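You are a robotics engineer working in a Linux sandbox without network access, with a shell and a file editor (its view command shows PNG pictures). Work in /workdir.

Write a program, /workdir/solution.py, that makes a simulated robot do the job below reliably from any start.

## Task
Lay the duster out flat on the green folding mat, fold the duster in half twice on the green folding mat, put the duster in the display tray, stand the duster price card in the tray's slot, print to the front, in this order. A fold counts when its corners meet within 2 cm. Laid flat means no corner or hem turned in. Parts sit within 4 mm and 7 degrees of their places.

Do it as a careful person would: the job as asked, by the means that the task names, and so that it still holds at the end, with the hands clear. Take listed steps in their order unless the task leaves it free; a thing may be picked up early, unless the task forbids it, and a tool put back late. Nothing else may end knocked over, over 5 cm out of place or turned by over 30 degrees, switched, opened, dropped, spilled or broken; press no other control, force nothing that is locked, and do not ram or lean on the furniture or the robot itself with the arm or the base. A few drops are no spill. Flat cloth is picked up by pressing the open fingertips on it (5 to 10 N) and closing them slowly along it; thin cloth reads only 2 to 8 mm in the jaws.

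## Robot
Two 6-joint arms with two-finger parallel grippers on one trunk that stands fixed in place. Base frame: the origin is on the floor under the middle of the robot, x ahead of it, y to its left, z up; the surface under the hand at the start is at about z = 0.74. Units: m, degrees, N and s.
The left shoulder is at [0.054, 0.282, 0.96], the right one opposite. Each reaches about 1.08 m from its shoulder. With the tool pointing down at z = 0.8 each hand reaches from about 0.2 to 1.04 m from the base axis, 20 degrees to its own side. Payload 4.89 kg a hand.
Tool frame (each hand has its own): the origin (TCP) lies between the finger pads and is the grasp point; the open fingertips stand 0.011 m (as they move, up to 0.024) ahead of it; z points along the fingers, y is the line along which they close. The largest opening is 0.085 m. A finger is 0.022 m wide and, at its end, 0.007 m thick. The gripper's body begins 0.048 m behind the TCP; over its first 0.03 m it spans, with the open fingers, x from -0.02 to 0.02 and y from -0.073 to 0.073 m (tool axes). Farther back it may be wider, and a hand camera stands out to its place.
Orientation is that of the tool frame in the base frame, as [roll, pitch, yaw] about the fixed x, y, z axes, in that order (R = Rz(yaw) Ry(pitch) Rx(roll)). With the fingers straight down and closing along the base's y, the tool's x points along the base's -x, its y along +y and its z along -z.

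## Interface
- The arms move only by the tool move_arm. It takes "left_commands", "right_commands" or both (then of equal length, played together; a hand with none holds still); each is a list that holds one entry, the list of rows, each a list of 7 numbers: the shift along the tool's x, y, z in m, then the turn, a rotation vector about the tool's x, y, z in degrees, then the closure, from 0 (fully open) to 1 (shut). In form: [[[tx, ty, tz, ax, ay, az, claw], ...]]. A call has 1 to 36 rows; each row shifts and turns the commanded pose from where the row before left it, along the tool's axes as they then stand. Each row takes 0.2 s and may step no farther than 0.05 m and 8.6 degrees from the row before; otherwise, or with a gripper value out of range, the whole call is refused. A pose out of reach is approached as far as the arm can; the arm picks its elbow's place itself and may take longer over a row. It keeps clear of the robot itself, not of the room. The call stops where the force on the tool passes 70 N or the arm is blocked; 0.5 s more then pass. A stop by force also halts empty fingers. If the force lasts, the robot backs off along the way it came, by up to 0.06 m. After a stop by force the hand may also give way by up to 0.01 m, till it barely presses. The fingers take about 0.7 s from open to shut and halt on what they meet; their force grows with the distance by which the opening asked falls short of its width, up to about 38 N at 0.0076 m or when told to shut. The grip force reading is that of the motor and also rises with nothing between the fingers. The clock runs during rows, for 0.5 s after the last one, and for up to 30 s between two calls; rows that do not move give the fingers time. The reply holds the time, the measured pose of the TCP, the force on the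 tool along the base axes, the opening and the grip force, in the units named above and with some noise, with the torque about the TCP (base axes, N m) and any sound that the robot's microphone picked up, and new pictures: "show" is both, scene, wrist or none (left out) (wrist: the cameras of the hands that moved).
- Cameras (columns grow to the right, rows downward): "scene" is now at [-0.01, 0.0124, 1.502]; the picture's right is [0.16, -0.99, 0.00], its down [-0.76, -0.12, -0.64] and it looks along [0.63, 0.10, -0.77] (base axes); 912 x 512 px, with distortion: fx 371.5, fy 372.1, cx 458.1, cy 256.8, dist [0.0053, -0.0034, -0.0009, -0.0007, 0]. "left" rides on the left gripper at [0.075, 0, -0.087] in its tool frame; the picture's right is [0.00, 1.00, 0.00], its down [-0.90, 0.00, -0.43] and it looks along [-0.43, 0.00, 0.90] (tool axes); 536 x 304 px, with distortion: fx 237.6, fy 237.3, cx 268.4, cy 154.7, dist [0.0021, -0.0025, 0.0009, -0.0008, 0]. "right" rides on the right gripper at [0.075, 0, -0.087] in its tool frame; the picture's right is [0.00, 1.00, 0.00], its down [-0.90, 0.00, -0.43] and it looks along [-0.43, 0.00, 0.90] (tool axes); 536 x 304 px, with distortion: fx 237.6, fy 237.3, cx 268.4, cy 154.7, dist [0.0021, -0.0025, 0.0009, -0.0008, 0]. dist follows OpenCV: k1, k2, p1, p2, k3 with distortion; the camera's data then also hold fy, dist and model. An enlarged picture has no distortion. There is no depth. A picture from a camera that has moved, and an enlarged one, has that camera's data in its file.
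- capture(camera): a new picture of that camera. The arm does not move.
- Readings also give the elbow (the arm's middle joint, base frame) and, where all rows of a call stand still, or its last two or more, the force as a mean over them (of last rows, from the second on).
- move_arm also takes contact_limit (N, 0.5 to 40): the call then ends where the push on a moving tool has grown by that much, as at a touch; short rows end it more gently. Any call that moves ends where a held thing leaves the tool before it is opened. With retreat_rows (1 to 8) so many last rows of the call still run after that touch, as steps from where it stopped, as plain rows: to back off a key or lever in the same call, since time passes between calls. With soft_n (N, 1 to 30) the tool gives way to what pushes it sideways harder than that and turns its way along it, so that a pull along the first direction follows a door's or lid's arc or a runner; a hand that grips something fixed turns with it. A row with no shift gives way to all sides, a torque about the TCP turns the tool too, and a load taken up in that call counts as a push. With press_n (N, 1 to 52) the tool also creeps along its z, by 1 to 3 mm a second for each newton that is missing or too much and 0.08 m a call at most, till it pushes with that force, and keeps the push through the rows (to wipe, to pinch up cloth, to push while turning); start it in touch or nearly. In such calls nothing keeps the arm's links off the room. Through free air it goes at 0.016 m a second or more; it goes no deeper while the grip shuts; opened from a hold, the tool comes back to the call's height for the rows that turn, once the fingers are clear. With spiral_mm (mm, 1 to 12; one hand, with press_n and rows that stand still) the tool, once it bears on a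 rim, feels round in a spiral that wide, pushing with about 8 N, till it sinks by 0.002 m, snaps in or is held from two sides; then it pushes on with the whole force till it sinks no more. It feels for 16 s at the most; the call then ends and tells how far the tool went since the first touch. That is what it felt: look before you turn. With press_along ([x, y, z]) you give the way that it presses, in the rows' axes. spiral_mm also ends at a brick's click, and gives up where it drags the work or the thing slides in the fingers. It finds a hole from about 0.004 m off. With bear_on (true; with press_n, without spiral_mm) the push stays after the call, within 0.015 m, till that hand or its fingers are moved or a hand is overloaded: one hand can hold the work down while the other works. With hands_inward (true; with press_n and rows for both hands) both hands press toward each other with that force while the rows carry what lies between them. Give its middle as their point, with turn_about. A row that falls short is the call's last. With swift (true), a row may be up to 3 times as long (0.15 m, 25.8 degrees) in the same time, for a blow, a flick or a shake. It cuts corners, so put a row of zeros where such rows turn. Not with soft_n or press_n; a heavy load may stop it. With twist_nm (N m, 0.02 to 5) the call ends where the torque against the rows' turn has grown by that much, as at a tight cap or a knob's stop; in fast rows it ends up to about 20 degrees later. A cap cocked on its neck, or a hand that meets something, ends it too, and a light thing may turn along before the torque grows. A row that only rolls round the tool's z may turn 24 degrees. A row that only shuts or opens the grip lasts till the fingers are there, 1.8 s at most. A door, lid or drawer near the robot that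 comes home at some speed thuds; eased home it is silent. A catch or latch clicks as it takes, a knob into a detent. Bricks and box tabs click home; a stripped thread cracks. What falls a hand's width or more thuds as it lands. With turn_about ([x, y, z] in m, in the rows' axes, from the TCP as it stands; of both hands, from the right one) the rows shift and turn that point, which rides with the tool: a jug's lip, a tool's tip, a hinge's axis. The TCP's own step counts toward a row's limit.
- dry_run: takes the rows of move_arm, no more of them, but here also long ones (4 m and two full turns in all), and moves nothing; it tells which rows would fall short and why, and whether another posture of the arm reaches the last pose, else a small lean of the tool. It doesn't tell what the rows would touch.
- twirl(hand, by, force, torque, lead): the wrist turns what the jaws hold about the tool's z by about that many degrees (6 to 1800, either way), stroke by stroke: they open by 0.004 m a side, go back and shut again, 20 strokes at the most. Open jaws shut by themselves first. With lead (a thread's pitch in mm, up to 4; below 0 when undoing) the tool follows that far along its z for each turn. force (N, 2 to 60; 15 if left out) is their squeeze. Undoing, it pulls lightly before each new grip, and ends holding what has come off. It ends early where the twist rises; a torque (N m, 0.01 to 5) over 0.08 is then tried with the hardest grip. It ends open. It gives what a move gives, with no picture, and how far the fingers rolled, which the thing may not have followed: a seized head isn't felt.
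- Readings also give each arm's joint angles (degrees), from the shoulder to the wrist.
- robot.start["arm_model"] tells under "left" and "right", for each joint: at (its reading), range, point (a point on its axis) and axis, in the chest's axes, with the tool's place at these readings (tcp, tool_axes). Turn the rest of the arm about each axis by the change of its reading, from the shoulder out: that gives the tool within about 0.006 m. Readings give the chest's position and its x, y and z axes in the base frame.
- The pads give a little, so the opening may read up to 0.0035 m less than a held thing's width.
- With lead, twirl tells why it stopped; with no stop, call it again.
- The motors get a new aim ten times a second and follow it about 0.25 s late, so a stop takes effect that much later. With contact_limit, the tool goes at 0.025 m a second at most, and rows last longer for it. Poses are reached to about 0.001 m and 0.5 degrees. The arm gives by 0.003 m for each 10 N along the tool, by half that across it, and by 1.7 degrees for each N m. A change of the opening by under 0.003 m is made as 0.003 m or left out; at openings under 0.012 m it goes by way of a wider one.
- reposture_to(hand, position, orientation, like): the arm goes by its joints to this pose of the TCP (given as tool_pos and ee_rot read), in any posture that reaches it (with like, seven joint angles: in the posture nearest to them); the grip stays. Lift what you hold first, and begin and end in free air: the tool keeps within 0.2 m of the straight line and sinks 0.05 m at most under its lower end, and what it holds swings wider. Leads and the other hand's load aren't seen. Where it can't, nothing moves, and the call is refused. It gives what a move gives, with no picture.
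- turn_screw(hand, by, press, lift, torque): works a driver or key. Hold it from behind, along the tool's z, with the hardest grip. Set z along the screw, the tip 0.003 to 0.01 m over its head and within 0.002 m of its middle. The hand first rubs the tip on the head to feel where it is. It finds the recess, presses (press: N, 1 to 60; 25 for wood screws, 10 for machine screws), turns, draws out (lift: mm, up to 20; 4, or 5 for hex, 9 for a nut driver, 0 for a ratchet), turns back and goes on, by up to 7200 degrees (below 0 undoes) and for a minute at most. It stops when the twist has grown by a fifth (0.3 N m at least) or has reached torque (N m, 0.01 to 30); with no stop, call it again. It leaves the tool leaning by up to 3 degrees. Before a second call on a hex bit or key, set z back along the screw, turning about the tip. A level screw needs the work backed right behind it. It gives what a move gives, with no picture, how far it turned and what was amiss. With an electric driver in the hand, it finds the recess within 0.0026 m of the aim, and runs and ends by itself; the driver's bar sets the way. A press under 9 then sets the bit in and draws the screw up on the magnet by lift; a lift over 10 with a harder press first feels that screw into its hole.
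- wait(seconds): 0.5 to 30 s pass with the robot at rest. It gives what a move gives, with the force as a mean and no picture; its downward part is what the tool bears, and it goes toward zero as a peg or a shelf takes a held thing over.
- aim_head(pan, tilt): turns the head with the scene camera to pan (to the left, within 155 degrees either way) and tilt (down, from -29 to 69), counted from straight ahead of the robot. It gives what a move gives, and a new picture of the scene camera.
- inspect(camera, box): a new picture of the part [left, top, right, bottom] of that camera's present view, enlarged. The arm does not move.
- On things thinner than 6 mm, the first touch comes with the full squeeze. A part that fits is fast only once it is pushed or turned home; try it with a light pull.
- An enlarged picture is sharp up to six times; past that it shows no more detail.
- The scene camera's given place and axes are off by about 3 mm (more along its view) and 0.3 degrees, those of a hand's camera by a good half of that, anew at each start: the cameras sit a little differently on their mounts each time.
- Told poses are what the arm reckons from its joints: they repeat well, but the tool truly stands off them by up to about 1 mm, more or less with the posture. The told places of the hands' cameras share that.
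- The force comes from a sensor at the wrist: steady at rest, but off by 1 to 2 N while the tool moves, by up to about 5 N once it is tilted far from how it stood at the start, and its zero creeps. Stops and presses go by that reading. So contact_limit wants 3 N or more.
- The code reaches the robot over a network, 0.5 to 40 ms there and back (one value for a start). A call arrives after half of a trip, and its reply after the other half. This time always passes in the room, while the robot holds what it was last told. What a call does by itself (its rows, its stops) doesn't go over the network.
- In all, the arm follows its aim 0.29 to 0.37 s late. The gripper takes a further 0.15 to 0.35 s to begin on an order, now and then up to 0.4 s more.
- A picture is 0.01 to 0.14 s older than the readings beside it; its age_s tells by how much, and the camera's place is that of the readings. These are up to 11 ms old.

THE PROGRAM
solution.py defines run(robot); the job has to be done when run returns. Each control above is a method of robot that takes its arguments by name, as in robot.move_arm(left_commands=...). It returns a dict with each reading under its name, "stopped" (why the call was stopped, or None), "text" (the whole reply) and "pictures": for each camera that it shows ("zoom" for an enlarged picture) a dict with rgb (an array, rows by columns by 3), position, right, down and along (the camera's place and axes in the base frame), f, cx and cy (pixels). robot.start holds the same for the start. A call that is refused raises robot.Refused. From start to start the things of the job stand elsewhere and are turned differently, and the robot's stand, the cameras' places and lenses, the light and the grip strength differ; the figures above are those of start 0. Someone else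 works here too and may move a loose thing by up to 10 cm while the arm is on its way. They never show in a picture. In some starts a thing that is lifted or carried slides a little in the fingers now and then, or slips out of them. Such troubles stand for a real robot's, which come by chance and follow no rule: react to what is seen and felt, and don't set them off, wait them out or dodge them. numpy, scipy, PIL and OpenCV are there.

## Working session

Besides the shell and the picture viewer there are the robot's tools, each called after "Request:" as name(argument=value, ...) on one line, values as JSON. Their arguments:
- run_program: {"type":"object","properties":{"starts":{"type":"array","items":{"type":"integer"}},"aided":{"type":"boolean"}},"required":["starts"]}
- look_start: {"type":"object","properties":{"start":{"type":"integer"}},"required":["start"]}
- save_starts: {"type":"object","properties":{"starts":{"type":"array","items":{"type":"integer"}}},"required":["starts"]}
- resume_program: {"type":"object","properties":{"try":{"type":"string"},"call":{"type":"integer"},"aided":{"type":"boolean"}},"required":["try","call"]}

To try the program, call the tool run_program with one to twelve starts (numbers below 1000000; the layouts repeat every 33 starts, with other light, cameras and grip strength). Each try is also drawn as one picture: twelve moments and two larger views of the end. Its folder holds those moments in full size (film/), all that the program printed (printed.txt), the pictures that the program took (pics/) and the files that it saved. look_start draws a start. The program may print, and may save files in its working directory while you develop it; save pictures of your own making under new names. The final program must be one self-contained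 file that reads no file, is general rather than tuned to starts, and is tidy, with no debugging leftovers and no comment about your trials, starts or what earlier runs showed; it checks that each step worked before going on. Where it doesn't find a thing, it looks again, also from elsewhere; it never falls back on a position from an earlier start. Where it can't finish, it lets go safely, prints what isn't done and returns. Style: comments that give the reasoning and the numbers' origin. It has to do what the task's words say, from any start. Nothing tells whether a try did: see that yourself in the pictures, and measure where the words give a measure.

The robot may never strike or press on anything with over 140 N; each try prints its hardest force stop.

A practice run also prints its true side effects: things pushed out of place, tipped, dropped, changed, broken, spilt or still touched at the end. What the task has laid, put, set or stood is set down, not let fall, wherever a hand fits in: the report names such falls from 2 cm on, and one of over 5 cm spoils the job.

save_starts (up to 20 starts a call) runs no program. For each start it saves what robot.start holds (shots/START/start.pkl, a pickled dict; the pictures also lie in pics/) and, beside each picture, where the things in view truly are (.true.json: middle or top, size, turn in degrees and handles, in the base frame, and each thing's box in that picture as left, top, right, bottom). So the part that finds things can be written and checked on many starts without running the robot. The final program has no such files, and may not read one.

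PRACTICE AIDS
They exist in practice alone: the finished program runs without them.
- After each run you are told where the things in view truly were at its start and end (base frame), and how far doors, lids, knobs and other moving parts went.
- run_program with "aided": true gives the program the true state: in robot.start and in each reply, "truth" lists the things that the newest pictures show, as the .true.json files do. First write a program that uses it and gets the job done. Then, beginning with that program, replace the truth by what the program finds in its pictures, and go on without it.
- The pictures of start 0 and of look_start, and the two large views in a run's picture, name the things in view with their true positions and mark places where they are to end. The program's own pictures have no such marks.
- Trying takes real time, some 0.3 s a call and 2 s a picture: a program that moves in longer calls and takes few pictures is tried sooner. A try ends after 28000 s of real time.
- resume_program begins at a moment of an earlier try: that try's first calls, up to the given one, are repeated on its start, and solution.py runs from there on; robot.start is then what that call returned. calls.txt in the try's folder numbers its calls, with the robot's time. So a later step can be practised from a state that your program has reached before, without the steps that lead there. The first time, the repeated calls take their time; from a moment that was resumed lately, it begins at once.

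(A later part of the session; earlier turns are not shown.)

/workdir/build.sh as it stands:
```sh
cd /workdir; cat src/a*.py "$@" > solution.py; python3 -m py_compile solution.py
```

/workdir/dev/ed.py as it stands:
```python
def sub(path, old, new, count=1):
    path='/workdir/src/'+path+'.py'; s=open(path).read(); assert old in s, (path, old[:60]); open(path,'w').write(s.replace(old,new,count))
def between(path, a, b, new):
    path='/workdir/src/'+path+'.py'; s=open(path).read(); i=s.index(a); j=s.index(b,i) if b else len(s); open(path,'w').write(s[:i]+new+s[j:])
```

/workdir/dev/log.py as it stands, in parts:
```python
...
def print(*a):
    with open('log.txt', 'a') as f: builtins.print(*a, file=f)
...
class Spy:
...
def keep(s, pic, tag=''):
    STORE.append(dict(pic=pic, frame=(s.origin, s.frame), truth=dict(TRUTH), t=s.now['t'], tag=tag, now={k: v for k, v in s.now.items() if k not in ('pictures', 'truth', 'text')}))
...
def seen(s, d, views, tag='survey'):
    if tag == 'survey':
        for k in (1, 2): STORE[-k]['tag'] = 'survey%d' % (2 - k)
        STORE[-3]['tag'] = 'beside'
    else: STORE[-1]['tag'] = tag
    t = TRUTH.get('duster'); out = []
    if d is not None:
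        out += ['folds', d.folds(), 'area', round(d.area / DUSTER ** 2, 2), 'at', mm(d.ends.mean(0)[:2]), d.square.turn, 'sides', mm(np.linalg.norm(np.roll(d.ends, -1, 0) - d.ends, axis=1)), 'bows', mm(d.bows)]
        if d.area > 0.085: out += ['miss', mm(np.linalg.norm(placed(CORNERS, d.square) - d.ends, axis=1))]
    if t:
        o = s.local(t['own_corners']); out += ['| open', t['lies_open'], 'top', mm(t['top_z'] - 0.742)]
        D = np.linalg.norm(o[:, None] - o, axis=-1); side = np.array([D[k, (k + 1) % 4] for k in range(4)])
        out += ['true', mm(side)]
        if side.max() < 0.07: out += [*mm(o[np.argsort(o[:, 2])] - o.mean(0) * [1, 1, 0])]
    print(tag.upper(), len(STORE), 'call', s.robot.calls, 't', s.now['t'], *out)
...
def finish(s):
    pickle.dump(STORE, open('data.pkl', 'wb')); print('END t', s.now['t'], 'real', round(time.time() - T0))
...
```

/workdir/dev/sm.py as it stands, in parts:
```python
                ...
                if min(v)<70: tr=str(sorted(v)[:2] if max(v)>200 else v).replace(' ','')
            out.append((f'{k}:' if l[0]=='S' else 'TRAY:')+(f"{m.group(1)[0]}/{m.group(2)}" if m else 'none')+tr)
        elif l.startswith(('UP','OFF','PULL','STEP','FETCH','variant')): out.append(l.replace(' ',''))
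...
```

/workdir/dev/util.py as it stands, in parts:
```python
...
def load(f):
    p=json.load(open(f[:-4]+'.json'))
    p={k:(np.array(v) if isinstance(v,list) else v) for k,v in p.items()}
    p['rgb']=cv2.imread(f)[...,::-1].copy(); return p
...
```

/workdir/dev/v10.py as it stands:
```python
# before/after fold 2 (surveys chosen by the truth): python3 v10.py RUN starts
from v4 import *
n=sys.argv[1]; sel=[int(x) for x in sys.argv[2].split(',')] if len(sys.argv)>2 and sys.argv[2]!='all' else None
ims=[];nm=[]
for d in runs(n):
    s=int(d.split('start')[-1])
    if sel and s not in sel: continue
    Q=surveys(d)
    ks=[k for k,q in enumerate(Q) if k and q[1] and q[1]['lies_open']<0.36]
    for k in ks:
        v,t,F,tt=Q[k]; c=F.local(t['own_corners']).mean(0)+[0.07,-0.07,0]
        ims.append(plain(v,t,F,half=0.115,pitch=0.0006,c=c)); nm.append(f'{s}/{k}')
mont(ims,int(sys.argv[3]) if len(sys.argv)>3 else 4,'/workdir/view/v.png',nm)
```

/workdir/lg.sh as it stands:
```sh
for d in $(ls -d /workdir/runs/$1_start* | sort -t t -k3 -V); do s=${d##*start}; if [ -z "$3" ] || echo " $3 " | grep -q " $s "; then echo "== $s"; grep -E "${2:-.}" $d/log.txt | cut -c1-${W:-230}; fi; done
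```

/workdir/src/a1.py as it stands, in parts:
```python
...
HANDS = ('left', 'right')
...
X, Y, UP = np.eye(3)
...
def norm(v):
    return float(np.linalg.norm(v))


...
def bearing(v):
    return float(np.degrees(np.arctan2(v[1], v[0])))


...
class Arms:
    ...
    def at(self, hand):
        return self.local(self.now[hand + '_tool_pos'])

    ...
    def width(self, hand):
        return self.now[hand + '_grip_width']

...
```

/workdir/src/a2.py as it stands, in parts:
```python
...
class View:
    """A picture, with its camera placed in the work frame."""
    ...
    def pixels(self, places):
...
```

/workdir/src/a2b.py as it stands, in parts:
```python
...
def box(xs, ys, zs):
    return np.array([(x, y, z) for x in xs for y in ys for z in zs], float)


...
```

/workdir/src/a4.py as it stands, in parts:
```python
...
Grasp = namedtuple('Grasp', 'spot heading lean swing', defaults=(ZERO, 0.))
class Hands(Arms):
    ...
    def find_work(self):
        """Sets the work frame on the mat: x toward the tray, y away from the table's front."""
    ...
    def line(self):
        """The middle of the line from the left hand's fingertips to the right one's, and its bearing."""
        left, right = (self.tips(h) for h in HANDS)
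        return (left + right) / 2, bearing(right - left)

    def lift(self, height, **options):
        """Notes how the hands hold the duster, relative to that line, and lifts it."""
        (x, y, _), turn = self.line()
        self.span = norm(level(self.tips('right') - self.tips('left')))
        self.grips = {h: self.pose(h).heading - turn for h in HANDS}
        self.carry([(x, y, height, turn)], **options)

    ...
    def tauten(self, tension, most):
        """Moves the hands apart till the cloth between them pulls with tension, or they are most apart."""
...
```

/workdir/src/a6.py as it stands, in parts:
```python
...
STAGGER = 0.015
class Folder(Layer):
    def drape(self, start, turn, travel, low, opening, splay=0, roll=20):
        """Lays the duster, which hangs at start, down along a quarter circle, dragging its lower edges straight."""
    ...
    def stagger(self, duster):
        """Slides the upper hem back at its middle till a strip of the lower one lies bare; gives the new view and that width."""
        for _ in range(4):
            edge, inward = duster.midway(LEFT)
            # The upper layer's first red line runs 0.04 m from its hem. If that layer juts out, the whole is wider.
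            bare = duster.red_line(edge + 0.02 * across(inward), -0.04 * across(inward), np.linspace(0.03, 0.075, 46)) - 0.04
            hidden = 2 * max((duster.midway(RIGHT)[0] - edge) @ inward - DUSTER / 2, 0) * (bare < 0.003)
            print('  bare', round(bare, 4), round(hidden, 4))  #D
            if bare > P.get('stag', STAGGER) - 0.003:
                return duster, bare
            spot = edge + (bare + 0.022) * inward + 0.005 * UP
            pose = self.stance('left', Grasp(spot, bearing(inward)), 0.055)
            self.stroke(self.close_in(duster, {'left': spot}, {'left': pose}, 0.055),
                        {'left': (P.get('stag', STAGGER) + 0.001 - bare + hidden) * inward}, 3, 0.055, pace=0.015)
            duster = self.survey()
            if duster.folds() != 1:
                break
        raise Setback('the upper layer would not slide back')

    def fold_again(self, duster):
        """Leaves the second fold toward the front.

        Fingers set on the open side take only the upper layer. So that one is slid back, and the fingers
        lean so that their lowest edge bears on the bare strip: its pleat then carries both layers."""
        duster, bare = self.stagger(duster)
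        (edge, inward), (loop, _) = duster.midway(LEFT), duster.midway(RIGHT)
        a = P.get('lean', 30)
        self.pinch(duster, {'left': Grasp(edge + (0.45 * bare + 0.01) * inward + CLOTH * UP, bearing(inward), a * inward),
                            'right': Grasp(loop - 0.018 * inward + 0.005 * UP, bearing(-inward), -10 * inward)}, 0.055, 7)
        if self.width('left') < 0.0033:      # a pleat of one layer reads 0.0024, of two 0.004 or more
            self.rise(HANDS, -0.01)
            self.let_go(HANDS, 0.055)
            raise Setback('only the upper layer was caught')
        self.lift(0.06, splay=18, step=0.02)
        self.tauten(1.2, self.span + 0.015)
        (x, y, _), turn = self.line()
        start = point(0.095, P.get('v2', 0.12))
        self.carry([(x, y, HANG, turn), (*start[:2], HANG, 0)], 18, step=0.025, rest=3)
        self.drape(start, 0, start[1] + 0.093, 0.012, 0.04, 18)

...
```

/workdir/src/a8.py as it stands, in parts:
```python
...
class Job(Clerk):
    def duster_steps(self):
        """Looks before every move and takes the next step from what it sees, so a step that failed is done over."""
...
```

View /workdir/view/v.png

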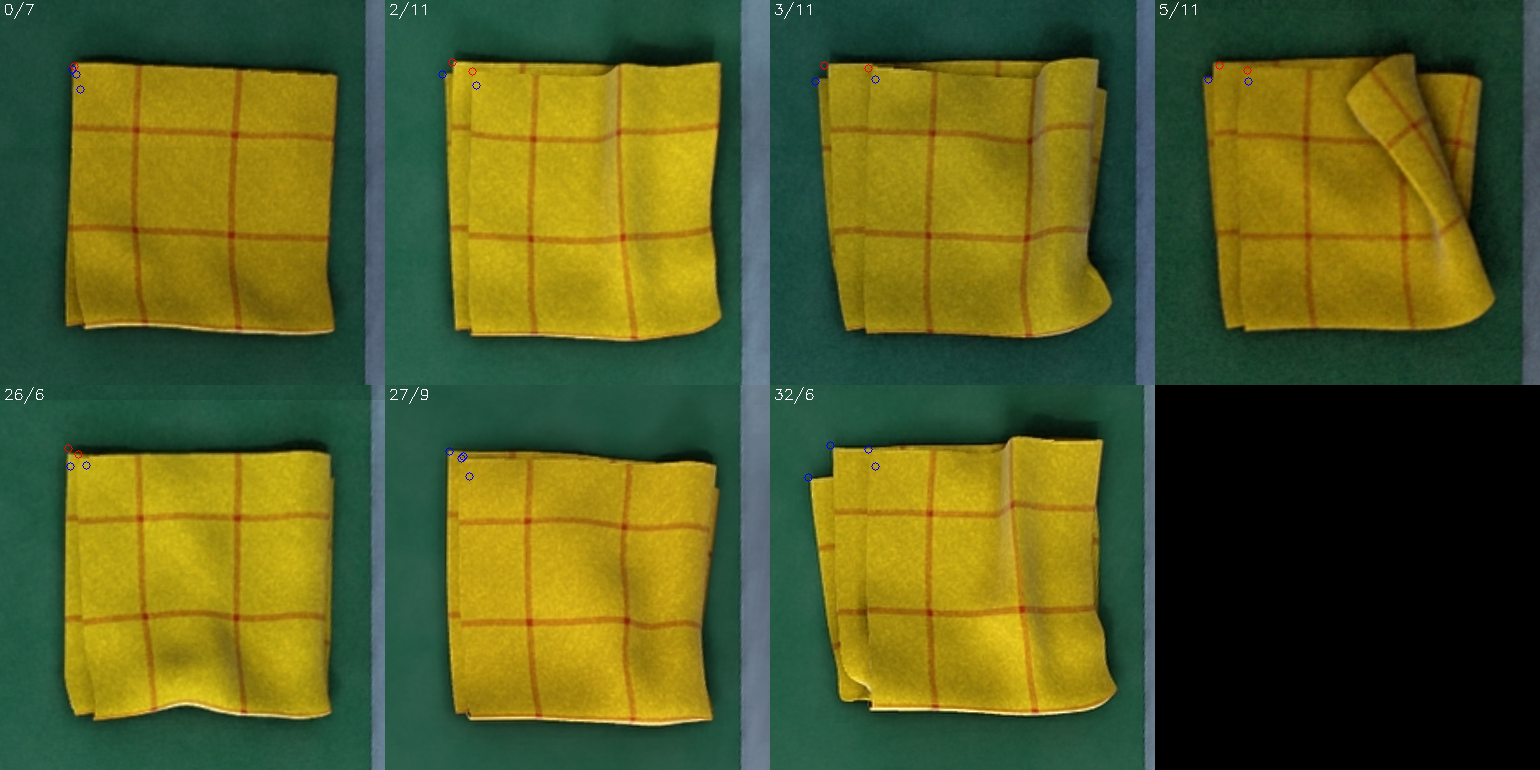

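```bash
cd /workdir/dev; ls -lt --time-style=+%H:%M *.py | head -60 | awk '{print $6,$7}' | tr '\n' ' '; echo; ls -ld --time-style=+%H:%M ../runs/0{10,11,12,13,14,15,16,18,19,22,23,24,25}_start33 | awk '{print $6,$7}' | tr '\n' ' '; grep -l "loop" *.py; sh ../lg.sh 044 'squeeze|STEP' | grep -A1 -E "STEP 1|==" | grep -E "squeeze|=="
```

```text
21:14 v10.py 21:12 sm.py 20:47 t9.py 20:47 k2.py 20:47 t7.py 20:47 t8.py 20:46 ed.py 20:46 v9.py 20:41 t6.py 20:41 k1.py 20:41 log.py 20:39 t5.py 20:38 t4.py 20:37 v8.py 20:19 c5.py 20:18 v7.py 20:07 c5h.py 19:45 v6.py 19:32 v5.py 19:20 v2.py 19:20 t3.py 19:20 c4.py 18:53 c3b.py 18:53 c3a.py 18:53 c3.py 18:52 v4.py 18:38 c2.py 18:36 t2.py 18:34 v3.py 18:31 data.py 18:22 c1.py 18:21 v1.py 18:13 t1.py 17:54 d7.py 17:54 e18.py 17:41 e17.py 17:02 e16.py 17:02 d6.py 16:40 s6.py 16:40 e15.py 16:40 d5.py 16:24 e14.py 16:24 d4.py 16:23 s5.py 16:04 e13.py 16:04 d3.py 15:38 e12.py 15:38 d2.py 15:36 s4.py 15:22 d1.py 15:16 e11.py 15:16 m1.py 15:11 s3.py 14:57 e10.py 14:57 lib0.py 14:39 e9.py 14:16 e8.py 14:05 s2.py 14:05 e7.py 13:58 last.py 
13:54 ../runs/010_start33 14:02 ../runs/011_start33 14:09 ../runs/012_start33 14:23 ../runs/013_start33 14:56 ../runs/014_start33 15:08 ../runs/015_start33 15:22 ../runs/016_start33 15:51 ../runs/018_start33 16:19 ../runs/019_start33 16:52 ../runs/022_start33 17:13 ../runs/023_start33 17:50 ../runs/024_start33 18:04 ../runs/025_start33 == 0
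 squeeze [0.0017, 0.002]
 squeeze [0.0067, 0.0031]
== 2
 squeeze [0.0033, 0.0024]
 squeeze [0.0077, 0.002]
== 3
 squeeze [0.0152, 0.0035]
 squeeze [0.0043, 0.0023]
== 5
 squeeze [0.0028, 0.0024]
 squeeze [0.004, 0.0024]
== 7
 squeeze [0.0023, 0.0023]
 squeeze [0.0039, 0.0037]
== 10
 squeeze [0.0029, 0.0029]
 squeeze [0.0032, 0.0023]
== 11
 squeeze [0.0028, 0.0028]
 squeeze [0.0028, 0.002]
== 17
 squeeze [0.0032, 0.0023]
== 26
 squeeze [0.0024, 0.002]
 squeeze [0.0033, 0.0029]
== 27
 squeeze [0.0027, 0.0024]
 squeeze [0.0045, 0.0024]
== 30
 squeeze [0.0021, 0.0023]
== 32
 squeeze [0.002, 0.0029]
 squeeze [0.004, 0.0032]
```

```bash
cd /workdir/dev; cat e18.py; grep -n -A32 "def fold2\|def second\|def fold_2" d7.py e17.py | cut -c1-220 | head -90
```

```text
V=[(12,20,5,0.055,7),(12,10,4,0.055,7),(12,30,6,0.055,7),(16,20,7,0.055,7),(16,10,5,0.055,7),(16,0,-9,0.055,7),
   (8,20,3,0.055,7),(20,20,8,0.055,7),(12,20,5,0.045,10),(16,20,7,0.065,7),(24,10,2,0.055,7),(12,20,7,0.055,4)]
def go(s,k):
    eu,ev=s.eu,s.ev; stag,a,e_,op,F=V[k]; print(k,V[k],'re',k%3)
    s.flat(); s.mid1(0,roll=20)
    oc=s.oc; A=(oc[0]+oc[1])/2; B=(oc[2]+oc[3])/2; m=unit(level(oc[1]+oc[2]-oc[0]-oc[3])); n=-np.cross(UP,m)
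    g=n*(stag/1000-(B-A)@n); s.slide({'left':[B+n*0.022,B+n*0.022+g]},{'left':bearing(n)},F=3,z=0.005,opening=op,pace=0.003); s.park(); s.snap('stag'); s.gaps((3,0),(2,1))
    oc=s.oc; A=(oc[0]+oc[1])/2; apex=0.158+(stag/2000 if k%2 else 0)
    L=(A+n*(e_/1000+0.011*np.cos(np.radians(a))),bearing(n),n*a,op,0*n,0.002); ar=20 if a<15 else 10
    got=s.pinch2({'left':L,'right':(A+n*(apex-0.018),bearing(-n),-n*ar,0.055,0*n,0.005)},F)
    w=np.linalg.norm(s.tips('left')-s.tips('right')); c=s.F((s.tips('left')+s.tips('right'))/2); le={'left':n*max(a,14),'right':-n*14}
    s.carry([s.pair(c+0.06*UP,w,n)],got,le,step=0.02,show='wrist'); w=s.taut2(1.2,w+0.015)
    c1=s.W(s.U(c)[0],0.085); s.carry([s.pair(c+0.185*UP,w,n),s.pair(c1+0.185*UP,w,eu)],got,le,step=0.025,rest=3); s.snap('hang'); print('w',round(w,3),[s.width(h) for h in HANDS])
    s.drape(c1,-ev,w,eu,got,le,low=0.012,roll=-20); s.snap('fold2'); s.gaps((3,0),(2,0),(1,0))
    if s.spread()>0.05: return
    a=s.hull(-eu-ev); b=s.hull(eu-ev); cs=np.array(s.d['corners']); print('hull',s.U(a),s.U(b)); P={'left':a,'right':b}; r=k%3; le={h:-SIDE[h]*eu*14 for h in HANDS}
    if r==0: spec={h:(P[h]-SIDE[h]*eu*0.02+ev*0.0,bearing(-SIDE[h]*eu),le[h]+ev*10,0.045,ev*0.022,0.004) for h in HANDS}
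    if r==1: spec={h:(P[h]+unit(ev-SIDE[h]*eu)*0.022,bearing(ev-SIDE[h]*eu),unit(ev-SIDE[h]*eu)*12,0.075,0*ev,0.004) for h in HANDS}
    if r==2: spec={h:(P[h]-SIDE[h]*eu*0.02+ev*0.008,bearing(-SIDE[h]*eu),le[h]+ev*15,0.045,0*ev,0.004) for h in HANDS}
    got=s.pinch2(spec,7)
    w=np.linalg.norm(s.tips('left')-s.tips('right')); c=s.F((s.tips('left')+s.tips('right'))/2); c1=s.W(0.339,0.035)
    s.carry([s.pair(c+ev*x+z*UP,w) for x,z in((0.03,0.08),(0.08,0.16),(0.1,0.22))]+[s.pair(c1-ev*0.02+0.22*UP,w)],got,le,step=0.025); w=s.taut2(1,w+0.01); s.snap('lifted',s.W(0.3,0))
    s.carry([s.pair(c1-ev*0.01+0.17*UP,w)],got,le,step=0.02)
    s.drape(c1,-ev,w,eu,got,le,low=0.014,op=0.03); s.snap('tray',s.W(0.3,0)); s.gaps((3,0),(2,0),(1,0))
def run(robot):
    global robot0; robot0=robot
    s=Dev7(robot); t=time.time(); k=variant(robot)
    try: go(s,k)
    except Stop as e:
        print('STOPPED',e); s.grip(HANDS,[0.04]*3); s.move({h:[s.raised(h,0.1)] for h in HANDS}); s.park(); s.snap('end')
    print('t',s.now['t'],'real',round(time.time()-t))
```

```bash
cd /workdir; nproc; ls -ld --time-style=+%H:%M:%S runs/03[3-9]* runs/04[0-2]* | awk '{print $6,$7}'; grep -h END runs/03[3-9]*/log.txt runs/04[0-2]*/log.txt; ls runs/044_start3; sed -n '60,80p' runs/044_start3/calls.txt | cut -c1-150; grep SURVEY runs/044_start{0,2,3,5,26,27,32}/log.txt | grep "folds 1" | cut -c1-80 | sort -u -t: -k1,1
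```

```text
2
19:45:17 runs/033_start17
19:51:03 runs/034_start17
19:56:26 runs/035_start17
20:00:53 runs/036_start17
20:05:59 runs/037_start17
20:10:03 runs/038_start17
20:11:42 runs/039_start17
20:14:01 runs/040_start17
20:18:27 runs/041_start17
20:33:08 runs/042_start26
END t 137.7 real 540
END t 163.7 real 243
END t 155.3 real 197
END t 139.1 real 92
END t 169.2 real 244
END t 141.8 real 108
END t 130.3 real 67
END t 133.0 real 58
END t 168.3 real 226
END t 155.2 real 757
calls.txt
data.pkl
film
film.png
log.txt
pics
printed.txt
solution.py
60 137.5 s move_arm
61 138.7 s move_arm
62 140.0 s move_arm
63 142.7 s move_arm
64 144.5 s move_arm
65 146.3 s move_arm
66 147.6 s move_arm
67 153.0 s move_arm
68 153.1 s inspect
69 153.6 s inspect
70 153.6 s inspect
71 157.4 s move_arm
72 158.9 s move_arm
73 162.5 s move_arm
74 163.6 s move_arm
75 166.8 s move_arm
76 166.8 s inspect
77 167.2 s inspect
78 167.2 s inspect
79 171.2 s move_arm
80 172.7 s move_arm
runs/044_start0/log.txt:SURVEY 22 call 69 t 165.8 folds 1 area 0.5 at [104 -20] 
runs/044_start2/log.txt:SURVEY 22 call 70 t 148.5 folds 1 area 0.5 at [105 -21] 
runs/044_start26/log.txt:SURVEY 22 call 66 t 133.8 folds 1 area 0.5 at [104 -23]
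runs/044_start27/log.txt:SURVEY 30 call 93 t 218.7 folds 1 area 0.51 at [105 -20
runs/044_start3/log.txt:SURVEY 22 call 70 t 153.0 folds 1 area 0.5 at [106 -19] 
runs/044_start32/log.txt:SURVEY 22 call 67 t 139.6 folds 1 area 0.51 at [106 -20
runs/044_start5/log.txt:SURVEY 38 call 116 t 279.7 folds 1 area 0.5 at [102 -17]
```

```bash
cd /workdir/dev; grep -n -A8 "def variant" lib0.py d*.py | head -20; ls ../shots | tr '\n' ' '; cat v9.py
```

```text
lib0.py:110:def variant(robot): return int(np.argmin(abs(np.array(KEY)-robot.start['left_tool_pos'][0])))
lib0.py-111-dirn=lambda a:np.array([np.cos(np.radians(a)),np.sin(np.radians(a)),0])
lib0.py-112-def ang(v): return np.degrees(np.arctan2(v[1],v[0]))
lib0.py-113-def rot(axis,deg): return Rot.from_rotvec(np.array(axis,float)*np.radians(deg)).as_matrix()
lib0.py-114-Z=np.array([0,0,1.]); H=('left','right')
lib0.py-115-def multi(s,ways,**kw):
lib0.py-116-    if len(ways)==2: return s.go2(ways['left'],ways['right'],**kw)
lib0.py-117-    (h,w),=ways.items(); r=s.go(h,*w,**kw)
lib0.py-118-    if r['stopped']: print('STOP',r['stopped'][:100])
--
d1.py:6:def variant(robot): return int(np.argmin(abs(np.array(KEY)-robot.start['left_tool_pos'][0])))
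d1.py-7-def truth(rep):
d1.py-8-    t=rep['truth']
d1.py-9-    if isinstance(t,dict): t=t['things']
d1.py-10-    return {x['name']:x for x in t}
d1.py-11-def pix(pic,P):
d1.py-12-    d=np.array(P,float)-pic['position']; z=d@pic['along']
d1.py-13-    return np.stack([pic['cx']+pic['f']*(d@pic['right'])/z,pic['cy']+pic.get('fy',pic['f'])*(d@pic['down'])/z],-1)
d1.py-14-class Stop(Exception): pass
0 1 10 11 12 13 132 14 15 16 165 17 18 19 198 2 20 21 22 23 231 24 25 26 264 27 28 29 297 3 30 31 32 33 330 363 396 4 5 6 66 7 8 9 99 from v4 import *
# v9 RUN starts idx/tags cols H : raw kept pictures of several starts
n=sys.argv[1]; sel=[int(x) for x in sys.argv[2].split(',')]; H=int(sys.argv[5]); ims=[];nm=[]
for s in sel:
    S=store(f'/workdir/runs/{int(n):03d}_start{s}')
    for k in sys.argv[3].split(','):
        try: ks=[int(k)]
        except ValueError: ks=[i for i,e in enumerate(S) if e['tag']==k]
        for k in ks:
            if not -len(S)<=k<len(S): continue
            im=np.ascontiguousarray(np.clip(S[k]['pic']['rgb'][...,::-1]*1.2,0,255).astype(np.uint8)); f=min(H/im.shape[0],1.4*H/im.shape[1]); ims.append(cv2.resize(im,None,fx=f,fy=f,interpolation=cv2.INTER_AREA)); nm.append(f"{s}/{k} {S[k]['tag']}")
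mont(ims,int(sys.argv[4]),'/workdir/view/v.png',nm)
```

```bash
cd /workdir/dev; cat > t10.py <<'E'
from ed import *
sub('a6', "if bare > P.get('stag', STAGGER) - 0.003:", "if bare > P.get('enough', 0.008):")
sub('a6', "Grasp(loop - 0.018 * inward + 0.005 * UP, bearing(-inward), -10 * inward)", "Grasp(loop - P.get('rd', 0.018) * inward + 0.005 * UP, bearing(-inward), -P.get('rl', 10) * inward)")
between('a6', "        if self.width('left') < 0.0033:", "        self.lift(0.06, splay=18", "")
sub('a6', "        self.tauten(1.2, self.span + 0.015)\n", "        self.tauten(1.2, self.span + 0.015)\n        for h in HANDS: keep(self, self.robot.capture(camera=h)['pictures'][h], 'lift2')  #D\n")
sub('a6', "        self.drape(start, 0, start[1]", "        keep(self, self.robot.inspect(camera='scene', box=self.sbox())['pictures']['zoom'], 'hang2')  #D\n        self.drape(start, 0, start[1]")
E
python3 t10.py
cat >> log.py <<'E'
def start_no(robot):
    import json
    K = json.load(open('/workdir/dev/keys.json')); me = np.array(robot.start['left_tool_pos'] + robot.start['right_tool_pos'])
    return int(min(K, key=lambda k: norm(np.array(K[k]) - me)))
def sbox(s):
    v = View(s.robot.start['pictures']['scene'], s); c = s.line()[0]; at = v.pixels(c + box((-0.13, 0.13), (-0.1, 0.1), (-0.2, 0.03)))
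    return [int(x) for x in (*np.clip(at.min(0), 0, [890, 490]), *np.clip(at.max(0), 22, [912, 512]))]
Hands.sbox = sbox
E
sed -i "s/if side.max() < 0.07: out += \[/if side.max() < 0.07: out += ['GAP', mm(D.max()), /" log.py
cat > keys.py <<'E'
import pickle,glob,json
K={}
for f in glob.glob('/workdir/shots/*/start.pkl'):
    s=pickle.load(open(f,'rb')); K[f.split('/')[-2]]=list(s['left_tool_pos'])+list(s['right_tool_pos'])
json.dump(K,open('/workdir/dev/keys.json','w')); print(len(K), len({tuple(v) for v in K.values()}))
E
python3 keys.py
cat > k3.py <<'E'
STARTS = [0, 2, 3, 26, 32, 33, 66, 99, 132, 165, 198, 231]
def run(robot):
    s = Job(Spy(robot)); k = STARTS.index(start_no(robot)); P['stop'] = 1; P['moves'] = 9
    P['rd'] = (0.003, 0.007, 0.011, 0.014)[k % 4]; P['rl'] = (10, 0, 25)[k // 4]; print('variant', P['rd'], P['rl'])
    try:
        s.find_work(); s.duster_steps()
    except Exception as e:
        print('FAIL', traceback.format_exc()[-500:])
    finish(s)
E
python3 - <<'E'
s=open('/workdir/dev/sm.py').read()
s=s.replace("""            out.append((f'{k}:'""","""            g=re.search(r'GAP (\\d+)',l)
            if g: tr='<'+g.group(1)+'>'
            out.append((f'{k}:'""")
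open('/workdir/dev/sm.py','w').write(s)
E
cd ..; sh build.sh dev/log.py dev/k3.py
```

```text
45 45
```

Request:
run_program(starts=[0,2,3,26,32,33,66,99,132,165,198,231], aided=true)

```text
start 0: the program ran to its end; ended at 248 s after 113 calls; force stops 0; side effects: none; picture: runs/045_start0/film.png
truly, at the start (base frame, m): duster middle [0.859, 0.192, 0.759], its own corners [[0.842, 0.275, 0.743], [0.771, 0.186, 0.743], [0.803, 0.039, 0.743], [0.993, 0.248, 0.743]], 41% lying open; green folding mat top [0.776, 0.206, 0.742], turned -135.0 degrees; tray top [0.497, 0.005, 0.744], turned -135.0 degrees; duster price card middle [0.64, -0.088, 0.782], turned -139.0 degrees; card stand middle [0.641, -0.089, 0.752], turned -139.0 degrees; display tray middle [0.502, 0.001, 0.765], turned -135.0 degrees
truly, at the end (base frame, m): duster middle [0.486, 0.013, 0.748], its own corners [[0.591, 0.016, 0.75], [0.591, 0.01, 0.75], [0.59, 0.012, 0.762], [0.586, 0.013, 0.745]], 27% lying open; green folding mat top [0.776, 0.206, 0.742], turned -135.0 degrees; tray top [0.497, 0.005, 0.744], turned -135.0 degrees; duster price card middle [0.64, -0.088, 0.782], turned -139.0 degrees; display tray middle [0.501, 0.001, 0.765], turned -135.0 degrees; card stand middle [0.641, -0.089, 0.752], turned -139.0 degrees

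start 2: the program ran to its end; ended at 248 s after 118 calls; force stops 0; side effects: du duster is still touched; picture: runs/045_start2/film.png
truly, at the start (base frame, m): duster middle [0.822, 0.109, 0.759], its own corners [[0.817, 0.201, 0.743], [0.739, 0.115, 0.743], [0.775, -0.041, 0.743], [0.933, 0.146, 0.743]], 40% lying open; green folding mat top [0.741, 0.171, 0.742], turned -135.0 degrees; tray top [0.462, -0.03, 0.744], turned -135.0 degrees; duster price card middle [0.655, -0.168, 0.782], turned -154.0 degrees; card stand middle [0.656, -0.169, 0.752], turned -154.0 degrees; display tray middle [0.466, -0.035, 0.765], turned -135.0 degrees; travel bottle middle [0.858, 0.457, 0.793], turned -163.0 degrees; price ticket middle [0.946, 0.412, 0.808], turned -135.0 degrees; travel bottle middle [0.9, 0.521, 0.793], turned -150.0 degrees
truly, at the end (base frame, m): duster middle [0.625, 0.265, 0.716], its own corners [[0.473, 0.234, 0.609], [0.59, 0.065, 0.743], [0.83, 0.271, 0.744], [0.69, 0.397, 0.642]], 64% lying open; green folding mat top [0.741, 0.171, 0.742], turned -135.0 degrees; tray top [0.462, -0.03, 0.744], turned -135.0 degrees; duster price card middle [0.655, -0.168, 0.782], turned -154.0 degrees; travel bottle middle [0.858, 0.457, 0.793], turned -163.0 degrees; display tray middle [0.466, -0.035, 0.765], turned -135.0 degrees; card stand middle [0.656, -0.169, 0.752], turned -154.0 degrees; counter rack middle [1.137, 0.525, 0.79], turned -135.0 degrees

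start 3: the program ran to its end; ended at 338 s after 177 calls; force stops 0; side effects: none; picture: runs/045_start3/film.png
truly, at the start (base frame, m): duster middle [0.828, 0.201, 0.758], its own corners [[0.81, 0.28, 0.743], [0.762, 0.182, 0.743], [0.777, 0.057, 0.743], [0.955, 0.217, 0.743]], 39% lying open; green folding mat top [0.741, 0.242, 0.742], turned -135.0 degrees; tray top [0.462, 0.04, 0.744], turned -135.0 degrees; duster price card middle [0.711, -0.144, 0.782], turned -156.0 degrees; card stand middle [0.711, -0.145, 0.752], turned -156.0 degrees; travel bottle middle [0.858, 0.528, 0.793], turned -163.0 degrees; travel bottle middle [0.9, 0.592, 0.793], turned -150.0 degrees; price ticket middle [0.946, 0.483, 0.808], turned -135.0 degrees; display tray middle [0.466, 0.036, 0.765], turned -135.0 degrees; travel bottle middle [0.964, 0.634, 0.793], turned -95.0 degrees; price ticket middle [1.007, 0.543, 0.808], turned -135.0 degrees
truly, at the end (base frame, m): duster middle [0.439, 0.049, 0.753], its own corners [[0.528, 0.039, 0.745], [0.535, 0.023, 0.752], [0.55, 0.038, 0.746], [0.547, 0.035, 0.745]], 25% lying open; green folding mat top [0.741, 0.242, 0.742], turned -135.0 degrees; tray top [0.461, 0.041, 0.744], turned -135.0 degrees; duster price card middle [0.711, -0.144, 0.782], turned -156.0 degrees; display tray middle [0.466, 0.036, 0.765], turned -135.0 degrees

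start 26: the program ran to its end; ended at 218 s after 110 calls; force stops 0; side effects: none; picture: runs/045_start26/film.png
truly, at the start (base frame, m): duster middle [0.755, 0.239, 0.761], its own corners [[0.753, 0.333, 0.743], [0.669, 0.209, 0.743], [0.69, 0.142, 0.743], [0.894, 0.255, 0.743]], 37% lying open; green folding mat top [0.741, 0.313, 0.742], turned -135.0 degrees; tray top [0.462, 0.111, 0.744], turned -135.0 degrees; duster price card middle [0.616, -0.026, 0.782], turned -139.0 degrees; card stand middle [0.616, -0.026, 0.752], turned -139.0 degrees; display tray middle [0.466, 0.107, 0.765], turned -135.0 degrees; travel bottle middle [0.858, 0.599, 0.793], turned -163.0 degrees; travel bottle middle [0.9, 0.663, 0.793], turned -150.0 degrees; price ticket middle [0.946, 0.553, 0.808], turned -135.0 degrees
truly, at the end (base frame, m): duster middle [0.456, 0.126, 0.748], its own corners [[0.561, 0.126, 0.749], [0.566, 0.127, 0.752], [0.558, 0.15, 0.749], [0.556, 0.122, 0.747]], 29% lying open; green folding mat top [0.741, 0.313, 0.742], turned -135.0 degrees; tray top [0.462, 0.111, 0.744], turned -135.0 degrees; duster price card middle [0.616, -0.026, 0.782], turned -139.0 degrees; display tray middle [0.466, 0.107, 0.765], turned -135.0 degrees

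start 32: the program ran to its end; ended at 306 s after 139 calls; force stops 0; side effects: none; picture: runs/045_start32/film.png
truly, at the start (base frame, m): duster middle [0.787, 0.13, 0.758], its own corners [[0.769, 0.211, 0.743], [0.7, 0.126, 0.743], [0.737, -0.011, 0.77], [0.886, 0.164, 0.743]], 37% lying open; green folding mat top [0.741, 0.171, 0.742], turned -135.0 degrees; tray top [0.462, -0.03, 0.744], turned -135.0 degrees; duster price card middle [0.65, -0.166, 0.782], turned -146.0 degrees; card stand middle [0.651, -0.167, 0.752], turned -146.0 degrees; display tray middle [0.466, -0.035, 0.765], turned -135.0 degrees; travel bottle middle [0.858, 0.457, 0.793], turned -163.0 degrees; price ticket middle [0.946, 0.412, 0.808], turned -135.0 degrees; travel bottle middle [0.9, 0.521, 0.793], turned -150.0 degrees; price ticket middle [1.007, 0.473, 0.808], turned -135.0 degrees
truly, at the end (base frame, m): duster middle [0.764, 0.171, 0.744], its own corners [[0.734, 0.345, 0.749], [0.891, 0.106, 0.748], [0.752, -0.045, 0.749], [0.558, 0.193, 0.761]], 85% lying open; green folding mat top [0.741, 0.171, 0.742], turned -135.0 degrees; tray top [0.462, -0.03, 0.744], turned -135.0 degrees; duster price card middle [0.65, -0.166, 0.782], turned -146.0 degrees; card stand middle [0.651, -0.167, 0.752], turned -146.0 degrees; price ticket middle [0.946, 0.412, 0.808], turned -135.0 degrees; display tray middle [0.466, -0.035, 0.765], turned -135.0 degrees; travel bottle middle [0.858, 0.457, 0.793], turned -163.0 degrees; price ticket middle [1.007, 0.473, 0.808], turned -135.0 degrees; counter rack middle [1.137, 0.525, 0.79], turned -135.0 degrees; counter rack leaflet middle [1.352, 0.31, 0.873], turned -135.0 degrees

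start 33: the program ran to its end; ended at 214 s after 92 calls; force stops 0; side effects: none; picture: runs/045_start33/film.png
truly, at the start (base frame, m): duster middle [0.859, 0.192, 0.759], its own corners [[0.842, 0.275, 0.743], [0.771, 0.186, 0.743], [0.803, 0.039, 0.743], [0.993, 0.248, 0.743]], 41% lying open; green folding mat top [0.776, 0.206, 0.742], turned -135.0 degrees; tray top [0.497, 0.005, 0.744], turned -135.0 degrees; duster price card middle [0.64, -0.088, 0.782], turned -139.0 degrees; card stand middle [0.641, -0.089, 0.752], turned -139.0 degrees; travel bottle middle [0.893, 0.493, 0.793], turned -163.0 degrees; display tray middle [0.502, 0.001, 0.765], turned -135.0 degrees; price ticket middle [0.981, 0.447, 0.808], turned -135.0 degrees; travel bottle middle [0.936, 0.556, 0.793], turned -150.0 degrees
truly, at the end (base frame, m): duster middle [0.684, 0.166, 0.75], its own corners [[0.793, 0.167, 0.746], [0.795, 0.16, 0.749], [0.787, 0.158, 0.755], [0.772, 0.152, 0.743]], 27% lying open; green folding mat top [0.776, 0.206, 0.742], turned -135.0 degrees; tray top [0.497, 0.005, 0.744], turned -135.0 degrees; duster price card middle [0.64, -0.088, 0.782], turned -139.0 degrees; display tray middle [0.502, 0.001, 0.765], turned -135.0 degrees; card stand middle [0.641, -0.089, 0.752], turned -139.0 degrees

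start 66: the program ran to its end; ended at 257 s after 114 calls; force stops 0; side effects: none; picture: runs/045_start66/film.png
truly, at the start (base frame, m): duster middle [0.859, 0.192, 0.759], its own corners [[0.842, 0.275, 0.743], [0.771, 0.186, 0.743], [0.803, 0.039, 0.743], [0.993, 0.248, 0.743]], 41% lying open; green folding mat top [0.776, 0.206, 0.742], turned -135.0 degrees; tray top [0.497, 0.005, 0.744], turned -135.0 degrees; duster price card middle [0.64, -0.088, 0.782], turned -139.0 degrees; card stand middle [0.641, -0.089, 0.752], turned -139.0 degrees; display tray middle [0.502, 0.001, 0.765], turned -135.0 degrees; travel bottle middle [0.893, 0.493, 0.793], turned -163.0 degrees; price ticket middle [0.981, 0.447, 0.808], turned -135.0 degrees
truly, at the end (base frame, m): duster middle [0.48, 0.017, 0.752], its own corners [[0.596, 0.023, 0.746], [0.593, 0.011, 0.75], [0.561, -0.01, 0.755], [0.574, 0.007, 0.745]], 27% lying open; green folding mat top [0.776, 0.206, 0.742], turned -135.0 degrees; tray top [0.496, 0.006, 0.744], turned -135.0 degrees; duster price card middle [0.64, -0.088, 0.782], turned -139.0 degrees; display tray middle [0.5, 0.001, 0.765], turned -135.0 degrees; card stand middle [0.641, -0.089, 0.752], turned -139.0 degrees

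start 99: the program ran to its end; ended at 291 s after 140 calls; force stops 0; side effects: none; picture: runs/045_start99/film.png
truly, at the start (base frame, m): duster middle [0.859, 0.192, 0.759], its own corners [[0.842, 0.275, 0.743], [0.771, 0.186, 0.743], [0.803, 0.039, 0.743], [0.993, 0.248, 0.743]], 41% lying open; green folding mat top [0.776, 0.206, 0.742], turned -135.0 degrees; tray top [0.497, 0.005, 0.744], turned -135.0 degrees; duster price card middle [0.64, -0.088, 0.782], turned -139.0 degrees; card stand middle [0.641, -0.089, 0.752], turned -139.0 degrees; display tray middle [0.502, 0.001, 0.765], turned -135.0 degrees
truly, at the end (base frame, m): duster middle [0.482, 0.02, 0.749], its own corners [[0.574, 0.011, 0.745], [0.588, 0.017, 0.745], [0.592, 0.023, 0.745], [0.585, 0.023, 0.748]], 26% lying open; green folding mat top [0.776, 0.206, 0.742], turned -135.0 degrees; tray top [0.495, 0.007, 0.744], turned -135.0 degrees; duster price card middle [0.639, -0.089, 0.782], turned -139.0 degrees; display tray middle [0.5, 0.003, 0.765], turned -135.0 degrees; card stand middle [0.641, -0.089, 0.752], turned -139.0 degrees

start 132: the program ran to its end; ended at 202 s after 101 calls; force stops 0; side effects: none; picture: runs/045_start132/film.png
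truly, at the start (base frame, m): duster middle [0.859, 0.192, 0.759], its own corners [[0.842, 0.275, 0.743], [0.771, 0.186, 0.743], [0.803, 0.039, 0.743], [0.993, 0.248, 0.743]], 41% lying open; green folding mat top [0.776, 0.206, 0.742], turned -135.0 degrees; tray top [0.497, 0.005, 0.744], turned -135.0 degrees; duster price card middle [0.64, -0.088, 0.782], turned -139.0 degrees; card stand middle [0.641, -0.089, 0.752], turned -139.0 degrees; display tray middle [0.502, 0.001, 0.765], turned -135.0 degrees
truly, at the end (base frame, m): duster middle [0.685, 0.161, 0.748], its own corners [[0.791, 0.167, 0.747], [0.793, 0.16, 0.75], [0.779, 0.149, 0.754], [0.787, 0.162, 0.743]], 26% lying open; green folding mat top [0.776, 0.206, 0.742], turned -135.0 degrees; tray top [0.497, 0.005, 0.744], turned -135.0 degrees; duster price card middle [0.64, -0.088, 0.782], turned -139.0 degrees; display tray middle [0.502, 0.001, 0.765], turned -135.0 degrees; card stand middle [0.641, -0.089, 0.752], turned -139.0 degrees

start 165: the program ran to its end; ended at 246 s after 120 calls; force stops 0; side effects: none; picture: runs/045_start165/film.png
truly, at the start (base frame, m): duster middle [0.859, 0.192, 0.759], its own corners [[0.842, 0.275, 0.743], [0.771, 0.186, 0.743], [0.803, 0.039, 0.743], [0.993, 0.248, 0.743]], 41% lying open; green folding mat top [0.776, 0.206, 0.742], turned -135.0 degrees; tray top [0.497, 0.005, 0.744], turned -135.0 degrees; duster price card middle [0.64, -0.088, 0.782], turned -139.0 degrees; card stand middle [0.641, -0.089, 0.752], turned -139.0 degrees; display tray middle [0.502, 0.001, 0.765], turned -135.0 degrees; travel bottle middle [0.893, 0.493, 0.793], turned -163.0 degrees; price ticket middle [0.981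, 0.447, 0.808], turned -135.0 degrees; travel bottle middle [0.936, 0.556, 0.793], turned -150.0 degrees
truly, at the end (base frame, m): duster middle [0.484, 0.012, 0.749], its own corners [[0.591, 0.009, 0.749], [0.591, 0.004, 0.75], [0.59, 0.011, 0.754], [0.584, 0.012, 0.745]], 27% lying open; green folding mat top [0.776, 0.206, 0.742], turned -135.0 degrees; tray top [0.496, 0.005, 0.744], turned -135.0 degrees; duster price card middle [0.638, -0.09, 0.782], turned -139.0 degrees; display tray middle [0.501, 0.001, 0.765], turned -135.0 degrees; card stand middle [0.641, -0.089, 0.752], turned -139.0 degrees

start 198: the program ran to its end; ended at 371 s after 174 calls; force stops 0; side effects: none; picture: runs/045_start198/film.png
truly, at the start (base frame, m): duster middle [0.859, 0.192, 0.759], its own corners [[0.842, 0.275, 0.743], [0.771, 0.186, 0.743], [0.803, 0.039, 0.743], [0.993, 0.248, 0.743]], 41% lying open; green folding mat top [0.776, 0.206, 0.742], turned -135.0 degrees; tray top [0.497, 0.005, 0.744], turned -135.0 degrees; duster price card middle [0.64, -0.088, 0.782], turned -139.0 degrees; card stand middle [0.641, -0.089, 0.752], turned -139.0 degrees; display tray middle [0.502, 0.001, 0.765], turned -135.0 degrees; travel bottle middle [0.893, 0.493, 0.793], turned -163.0 degrees; price ticket middle [0.981, 0.447, 0.808], turned -135.0 degrees; travel bottle middle [0.936, 0.556, 0.793], turned -150.0 degrees
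truly, at the end (base frame, m): duster middle [0.851, 0.144, 0.756], its own corners [[0.912, 0.212, 0.743], [0.756, 0.008, 0.745], [0.749, 0.215, 0.746], [0.921, 0.143, 0.765]], 26% lying open; green folding mat top [0.776, 0.206, 0.742], turned -135.0 degrees; tray top [0.497, 0.005, 0.744], turned -135.0 degrees; duster price card middle [0.64, -0.088, 0.782], turned -139.0 degrees; card stand middle [0.641, -0.089, 0.752], turned -139.0 degrees; price ticket middle [0.981, 0.447, 0.808], turned -135.0 degrees; display tray middle [0.502, 0.001, 0.765], turned -135.0 degrees; price ticket middle [1.042, 0.508, 0.808], turned -135.0 degrees; price ticket middle [1.103, 0.569, 0.809], turned -135.0 degrees; counter rack middle [1.172, 0.56, 0.79], turned -135.0 degrees; counter rack leaflet middle [1.387, 0.345, 0.873], turned -135.0 degrees

start 231: the program ran to its end; ended at 298 s after 147 calls; force stops 0; side effects: none; picture: runs/045_start231/film.png
truly, at the start (base frame, m): duster middle [0.859, 0.192, 0.759], its own corners [[0.842, 0.275, 0.743], [0.771, 0.186, 0.743], [0.803, 0.039, 0.743], [0.993, 0.248, 0.743]], 41% lying open; green folding mat top [0.776, 0.206, 0.742], turned -135.0 degrees; tray top [0.497, 0.005, 0.744], turned -135.0 degrees; duster price card middle [0.64, -0.088, 0.782], turned -139.0 degrees; travel bottle middle [0.893, 0.493, 0.793], turned -163.0 degrees; card stand middle [0.641, -0.089, 0.752], turned -139.0 degrees; price ticket middle [0.981, 0.447, 0.808], turned -135.0 degrees; travel bottle middle [0.936, 0.556, 0.793], turned -150.0 degrees; display tray middle [0.502, 0.001, 0.765], turned -135.0 degrees; price ticket middle [1.042, 0.508, 0.808], turned -135.0 degrees; travel bottle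 middle [0.999, 0.599, 0.793], turned -95.0 degrees
truly, at the end (base frame, m): duster middle [0.487, 0.013, 0.748], its own corners [[0.587, 0.012, 0.745], [0.592, 0.007, 0.747], [0.597, 0.01, 0.752], [0.578, 0.014, 0.751]], 27% lying open; green folding mat top [0.776, 0.206, 0.742], turned -135.0 degrees; tray top [0.497, 0.005, 0.744], turned -135.0 degrees; duster price card middle [0.639, -0.09, 0.782], turned -139.0 degrees; display tray middle [0.502, 0.001, 0.765], turned -135.0 degrees; card stand middle [0.641, -0.089, 0.752], turned -139.0 degrees
```

```bash
cd /workdir; python3 dev/sm.py 45; sh lg.sh 045 'squeeze|STEP|bare' | grep -A4 -E "STEP 1|==" | grep -E "squeeze|==|bare" | tr '\n' ' ' | sed 's/==/\n==/g; s/squeeze//g; s/  */ /g'; cd dev; python3 v10.py 45 all 5
```

```text
0: variant0.00310 0:N/0.38 UP 1:N/0.92 OFF0 2:N/0.76 PULL 3:0/0.98 STEP0 4:1/0.5[3,8] STEP1 5:1/0.5[5,13] 6:2/0.25<16> STEP2 TRAY:2/0.25<17> END t 247.9 real 950

2: variant0.00710 0:N/0.37 UP 1:N/0.85 OFF0 2:N/0.78 PULL 3:N/0.97 OFF1 4:N/0.79 PULL 5:N/0.99 OFF1 6:N/0.65 PULL 7:N/0.83 OFF1 8:N/0.6 PULL END t 248.1 real 850

3: variant0.01110 0:N/0.37 UP 1:N/0.85 OFF0 !the duster slipped from the fingers! 2:N/0.3[116,181,51,87] UP 3:N/0.75 OFF0 4:N/0.77 PULL 5:0/0.99 STEP0 6:1/0.51[2,9] STEP1 7:1/0.5[3,12] 8:2/0.25<25> STEP2 TRAY:N/0.23<22> END t 337.9 real 1290

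26: variant0.01410 0:N/0.35 UP 1:N/0.8 OFF0 2:N/0.78 PULL 3:0/0.98 STEP0 4:1/0.5[6,6] STEP1 5:1/0.49[3,13] 6:2/0.25<16> STEP2 TRAY:2/0.26<28> END t 217.8 real 828

32: variant0.0030 0:N/0.38 UP 1:N/0.75 OFF0 2:N/0.61 PULL 3:N/0.83 OFF1 4:N/0.79 PULL 5:0/1.0 STEP0 6:N/0.51[4,9] UP 7:N/0.41[5,27] UP 8:N/0.39[24,54] UP !the duster is not folded in the tray! END t 305.7 real 1113

33: variant0.0070 0:N/0.39 UP 1:N/0.89 OFF0 2:N/0.79 PULL 3:0/1.0 STEP0 4:1/0.51[3,6] STEP1 5:1/0.5[5,11] 6:N/0.25<26> END t 213.3 real 790

66: variant0.0110 0:N/0.38 UP 1:N/0.87 OFF0 2:N/0.75 PULL 3:0/0.97 STEP0 4:1/0.5[6,10] STEP1 5:1/0.5[6,12] 6:2/0.25<27> STEP2 TRAY:2/0.25<49> END t 257.0 real 973

99: variant0.0140 0:N/0.38 UP 1:N/0.91 OFF0 2:N/0.77 PULL 3:N/0.98 OFF1 4:N/0.8 PULL 5:0/0.99 STEP0 6:1/0.5[2,9] STEP1 7:1/0.5[5,10] 8:2/0.25<35> STEP2 TRAY:2/0.25<22> END t 290.8 real 1088

132: variant0.00325 0:N/0.39 UP 1:N/0.92 OFF0 2:N/0.8 PULL 3:0/0.99 STEP0 4:1/0.5[5,10] STEP1 5:1/0.5[3,12] 6:N/0.24<23> END t 201.3 real 765

165: variant0.00725 0:N/0.38 UP 1:N/0.94 OFF0 2:N/0.79 PULL 3:0/0.99 STEP0 4:1/0.5[2,6] STEP1 5:1/0.5[7,12] 6:2/0.25<10> STEP2 TRAY:2/0.25<12> END t 246.2 real 971

198: variant0.01125 0:N/0.38 UP 1:N/0.87 OFF0 2:N/0.78 PULL 3:0/0.99 STEP0 4:N/0.5[2,11] UP 5:N/0.52[23,279] UP 6:N/0.54[40,245] UP 7:N/0.37 UP 8:N/0.39 UP !the duster is not folded in the tray! END t 370.5 real 1305

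231: variant0.01425 0:N/0.39 UP 1:N/0.92 OFF0 2:N/0.78 PULL 3:N/0.98 OFF1 4:N/0.74 PULL 5:0/0.99 STEP0 6:1/0.51[4,6] STEP1 7:1/0.5[4,5] 8:1/0.5[4,8] 9:2/0.25<13> STEP2 TRAY:2/0.26<19> END t 297.9 real 1082


== 0 [0.002, 0.002] [0.002, 0.0017] [0.0025, 0.0025] bare -0.002 0 bare 0.012 0 [0.0064, 0.0031] 
== 2 [0.0099, 0.002] [0.0015, 0.002] [0.002, 0.002] [0.0015, 0.0024] 
== 3 [0.0023, 0.0023] [0.0031, 0.0008] [0.0023, 0.002] [0.0023, 0.0023] bare 0.001 0 bare 0.012 0 [0.0039, 0.002] 
== 26 [0.0029, 0.0024] [0.0024, 0.0015] [0.0024, 0.0033] bare -0.004 0 bare 0.013 0 [0.0033, 0.0029] 
== 32 [0.0036, 0.0023] [0.0029, 0.0023] [0.0016, 0.0023] 
== 33 [0.002, 0.0024] [0.0024, 0.0015] [0.0024, 0.0024] bare -0.002 0 bare 0.013 0 [0.0041, 0.0036] 
== 66 [0.0015, 0.0027] [0.0024, 0.002] [0.0032, 0.0024] bare -0.001 0 bare 0.013 0 [0.0041, 0.0024] 
== 99 [0.0028, 0.0037] [0.0032, 0.0021] [0.0016, 0.0023] bare 0.002 0 bare 0.009 0 [0.0037, 0.0097] 
== 132 [0.0017, 0.0023] [0.0023, 0.0017] [0.0023, 0.0023] bare -0.002 0 bare 0.013 0 [0.0048, 0.0] [0.0021] 
== 165 [0.0016, 0.002] [0.0023, 0.0016] [0.0023, 0.0023] bare -0.003 0 bare 0.014 0 [0.004, 0.0] [0.0032] 
== 198 [0.0021, 0.0028] [0.0024, 0.0021] [0.0024, 0.0028] 
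== 231 [0.002, 0.002] [0.0025, 0.0028] [0.0011, 0.0031] bare 0.001 0 bare 0.007 0 bare 0.015 0 [0.0059, 0.0028] 
```

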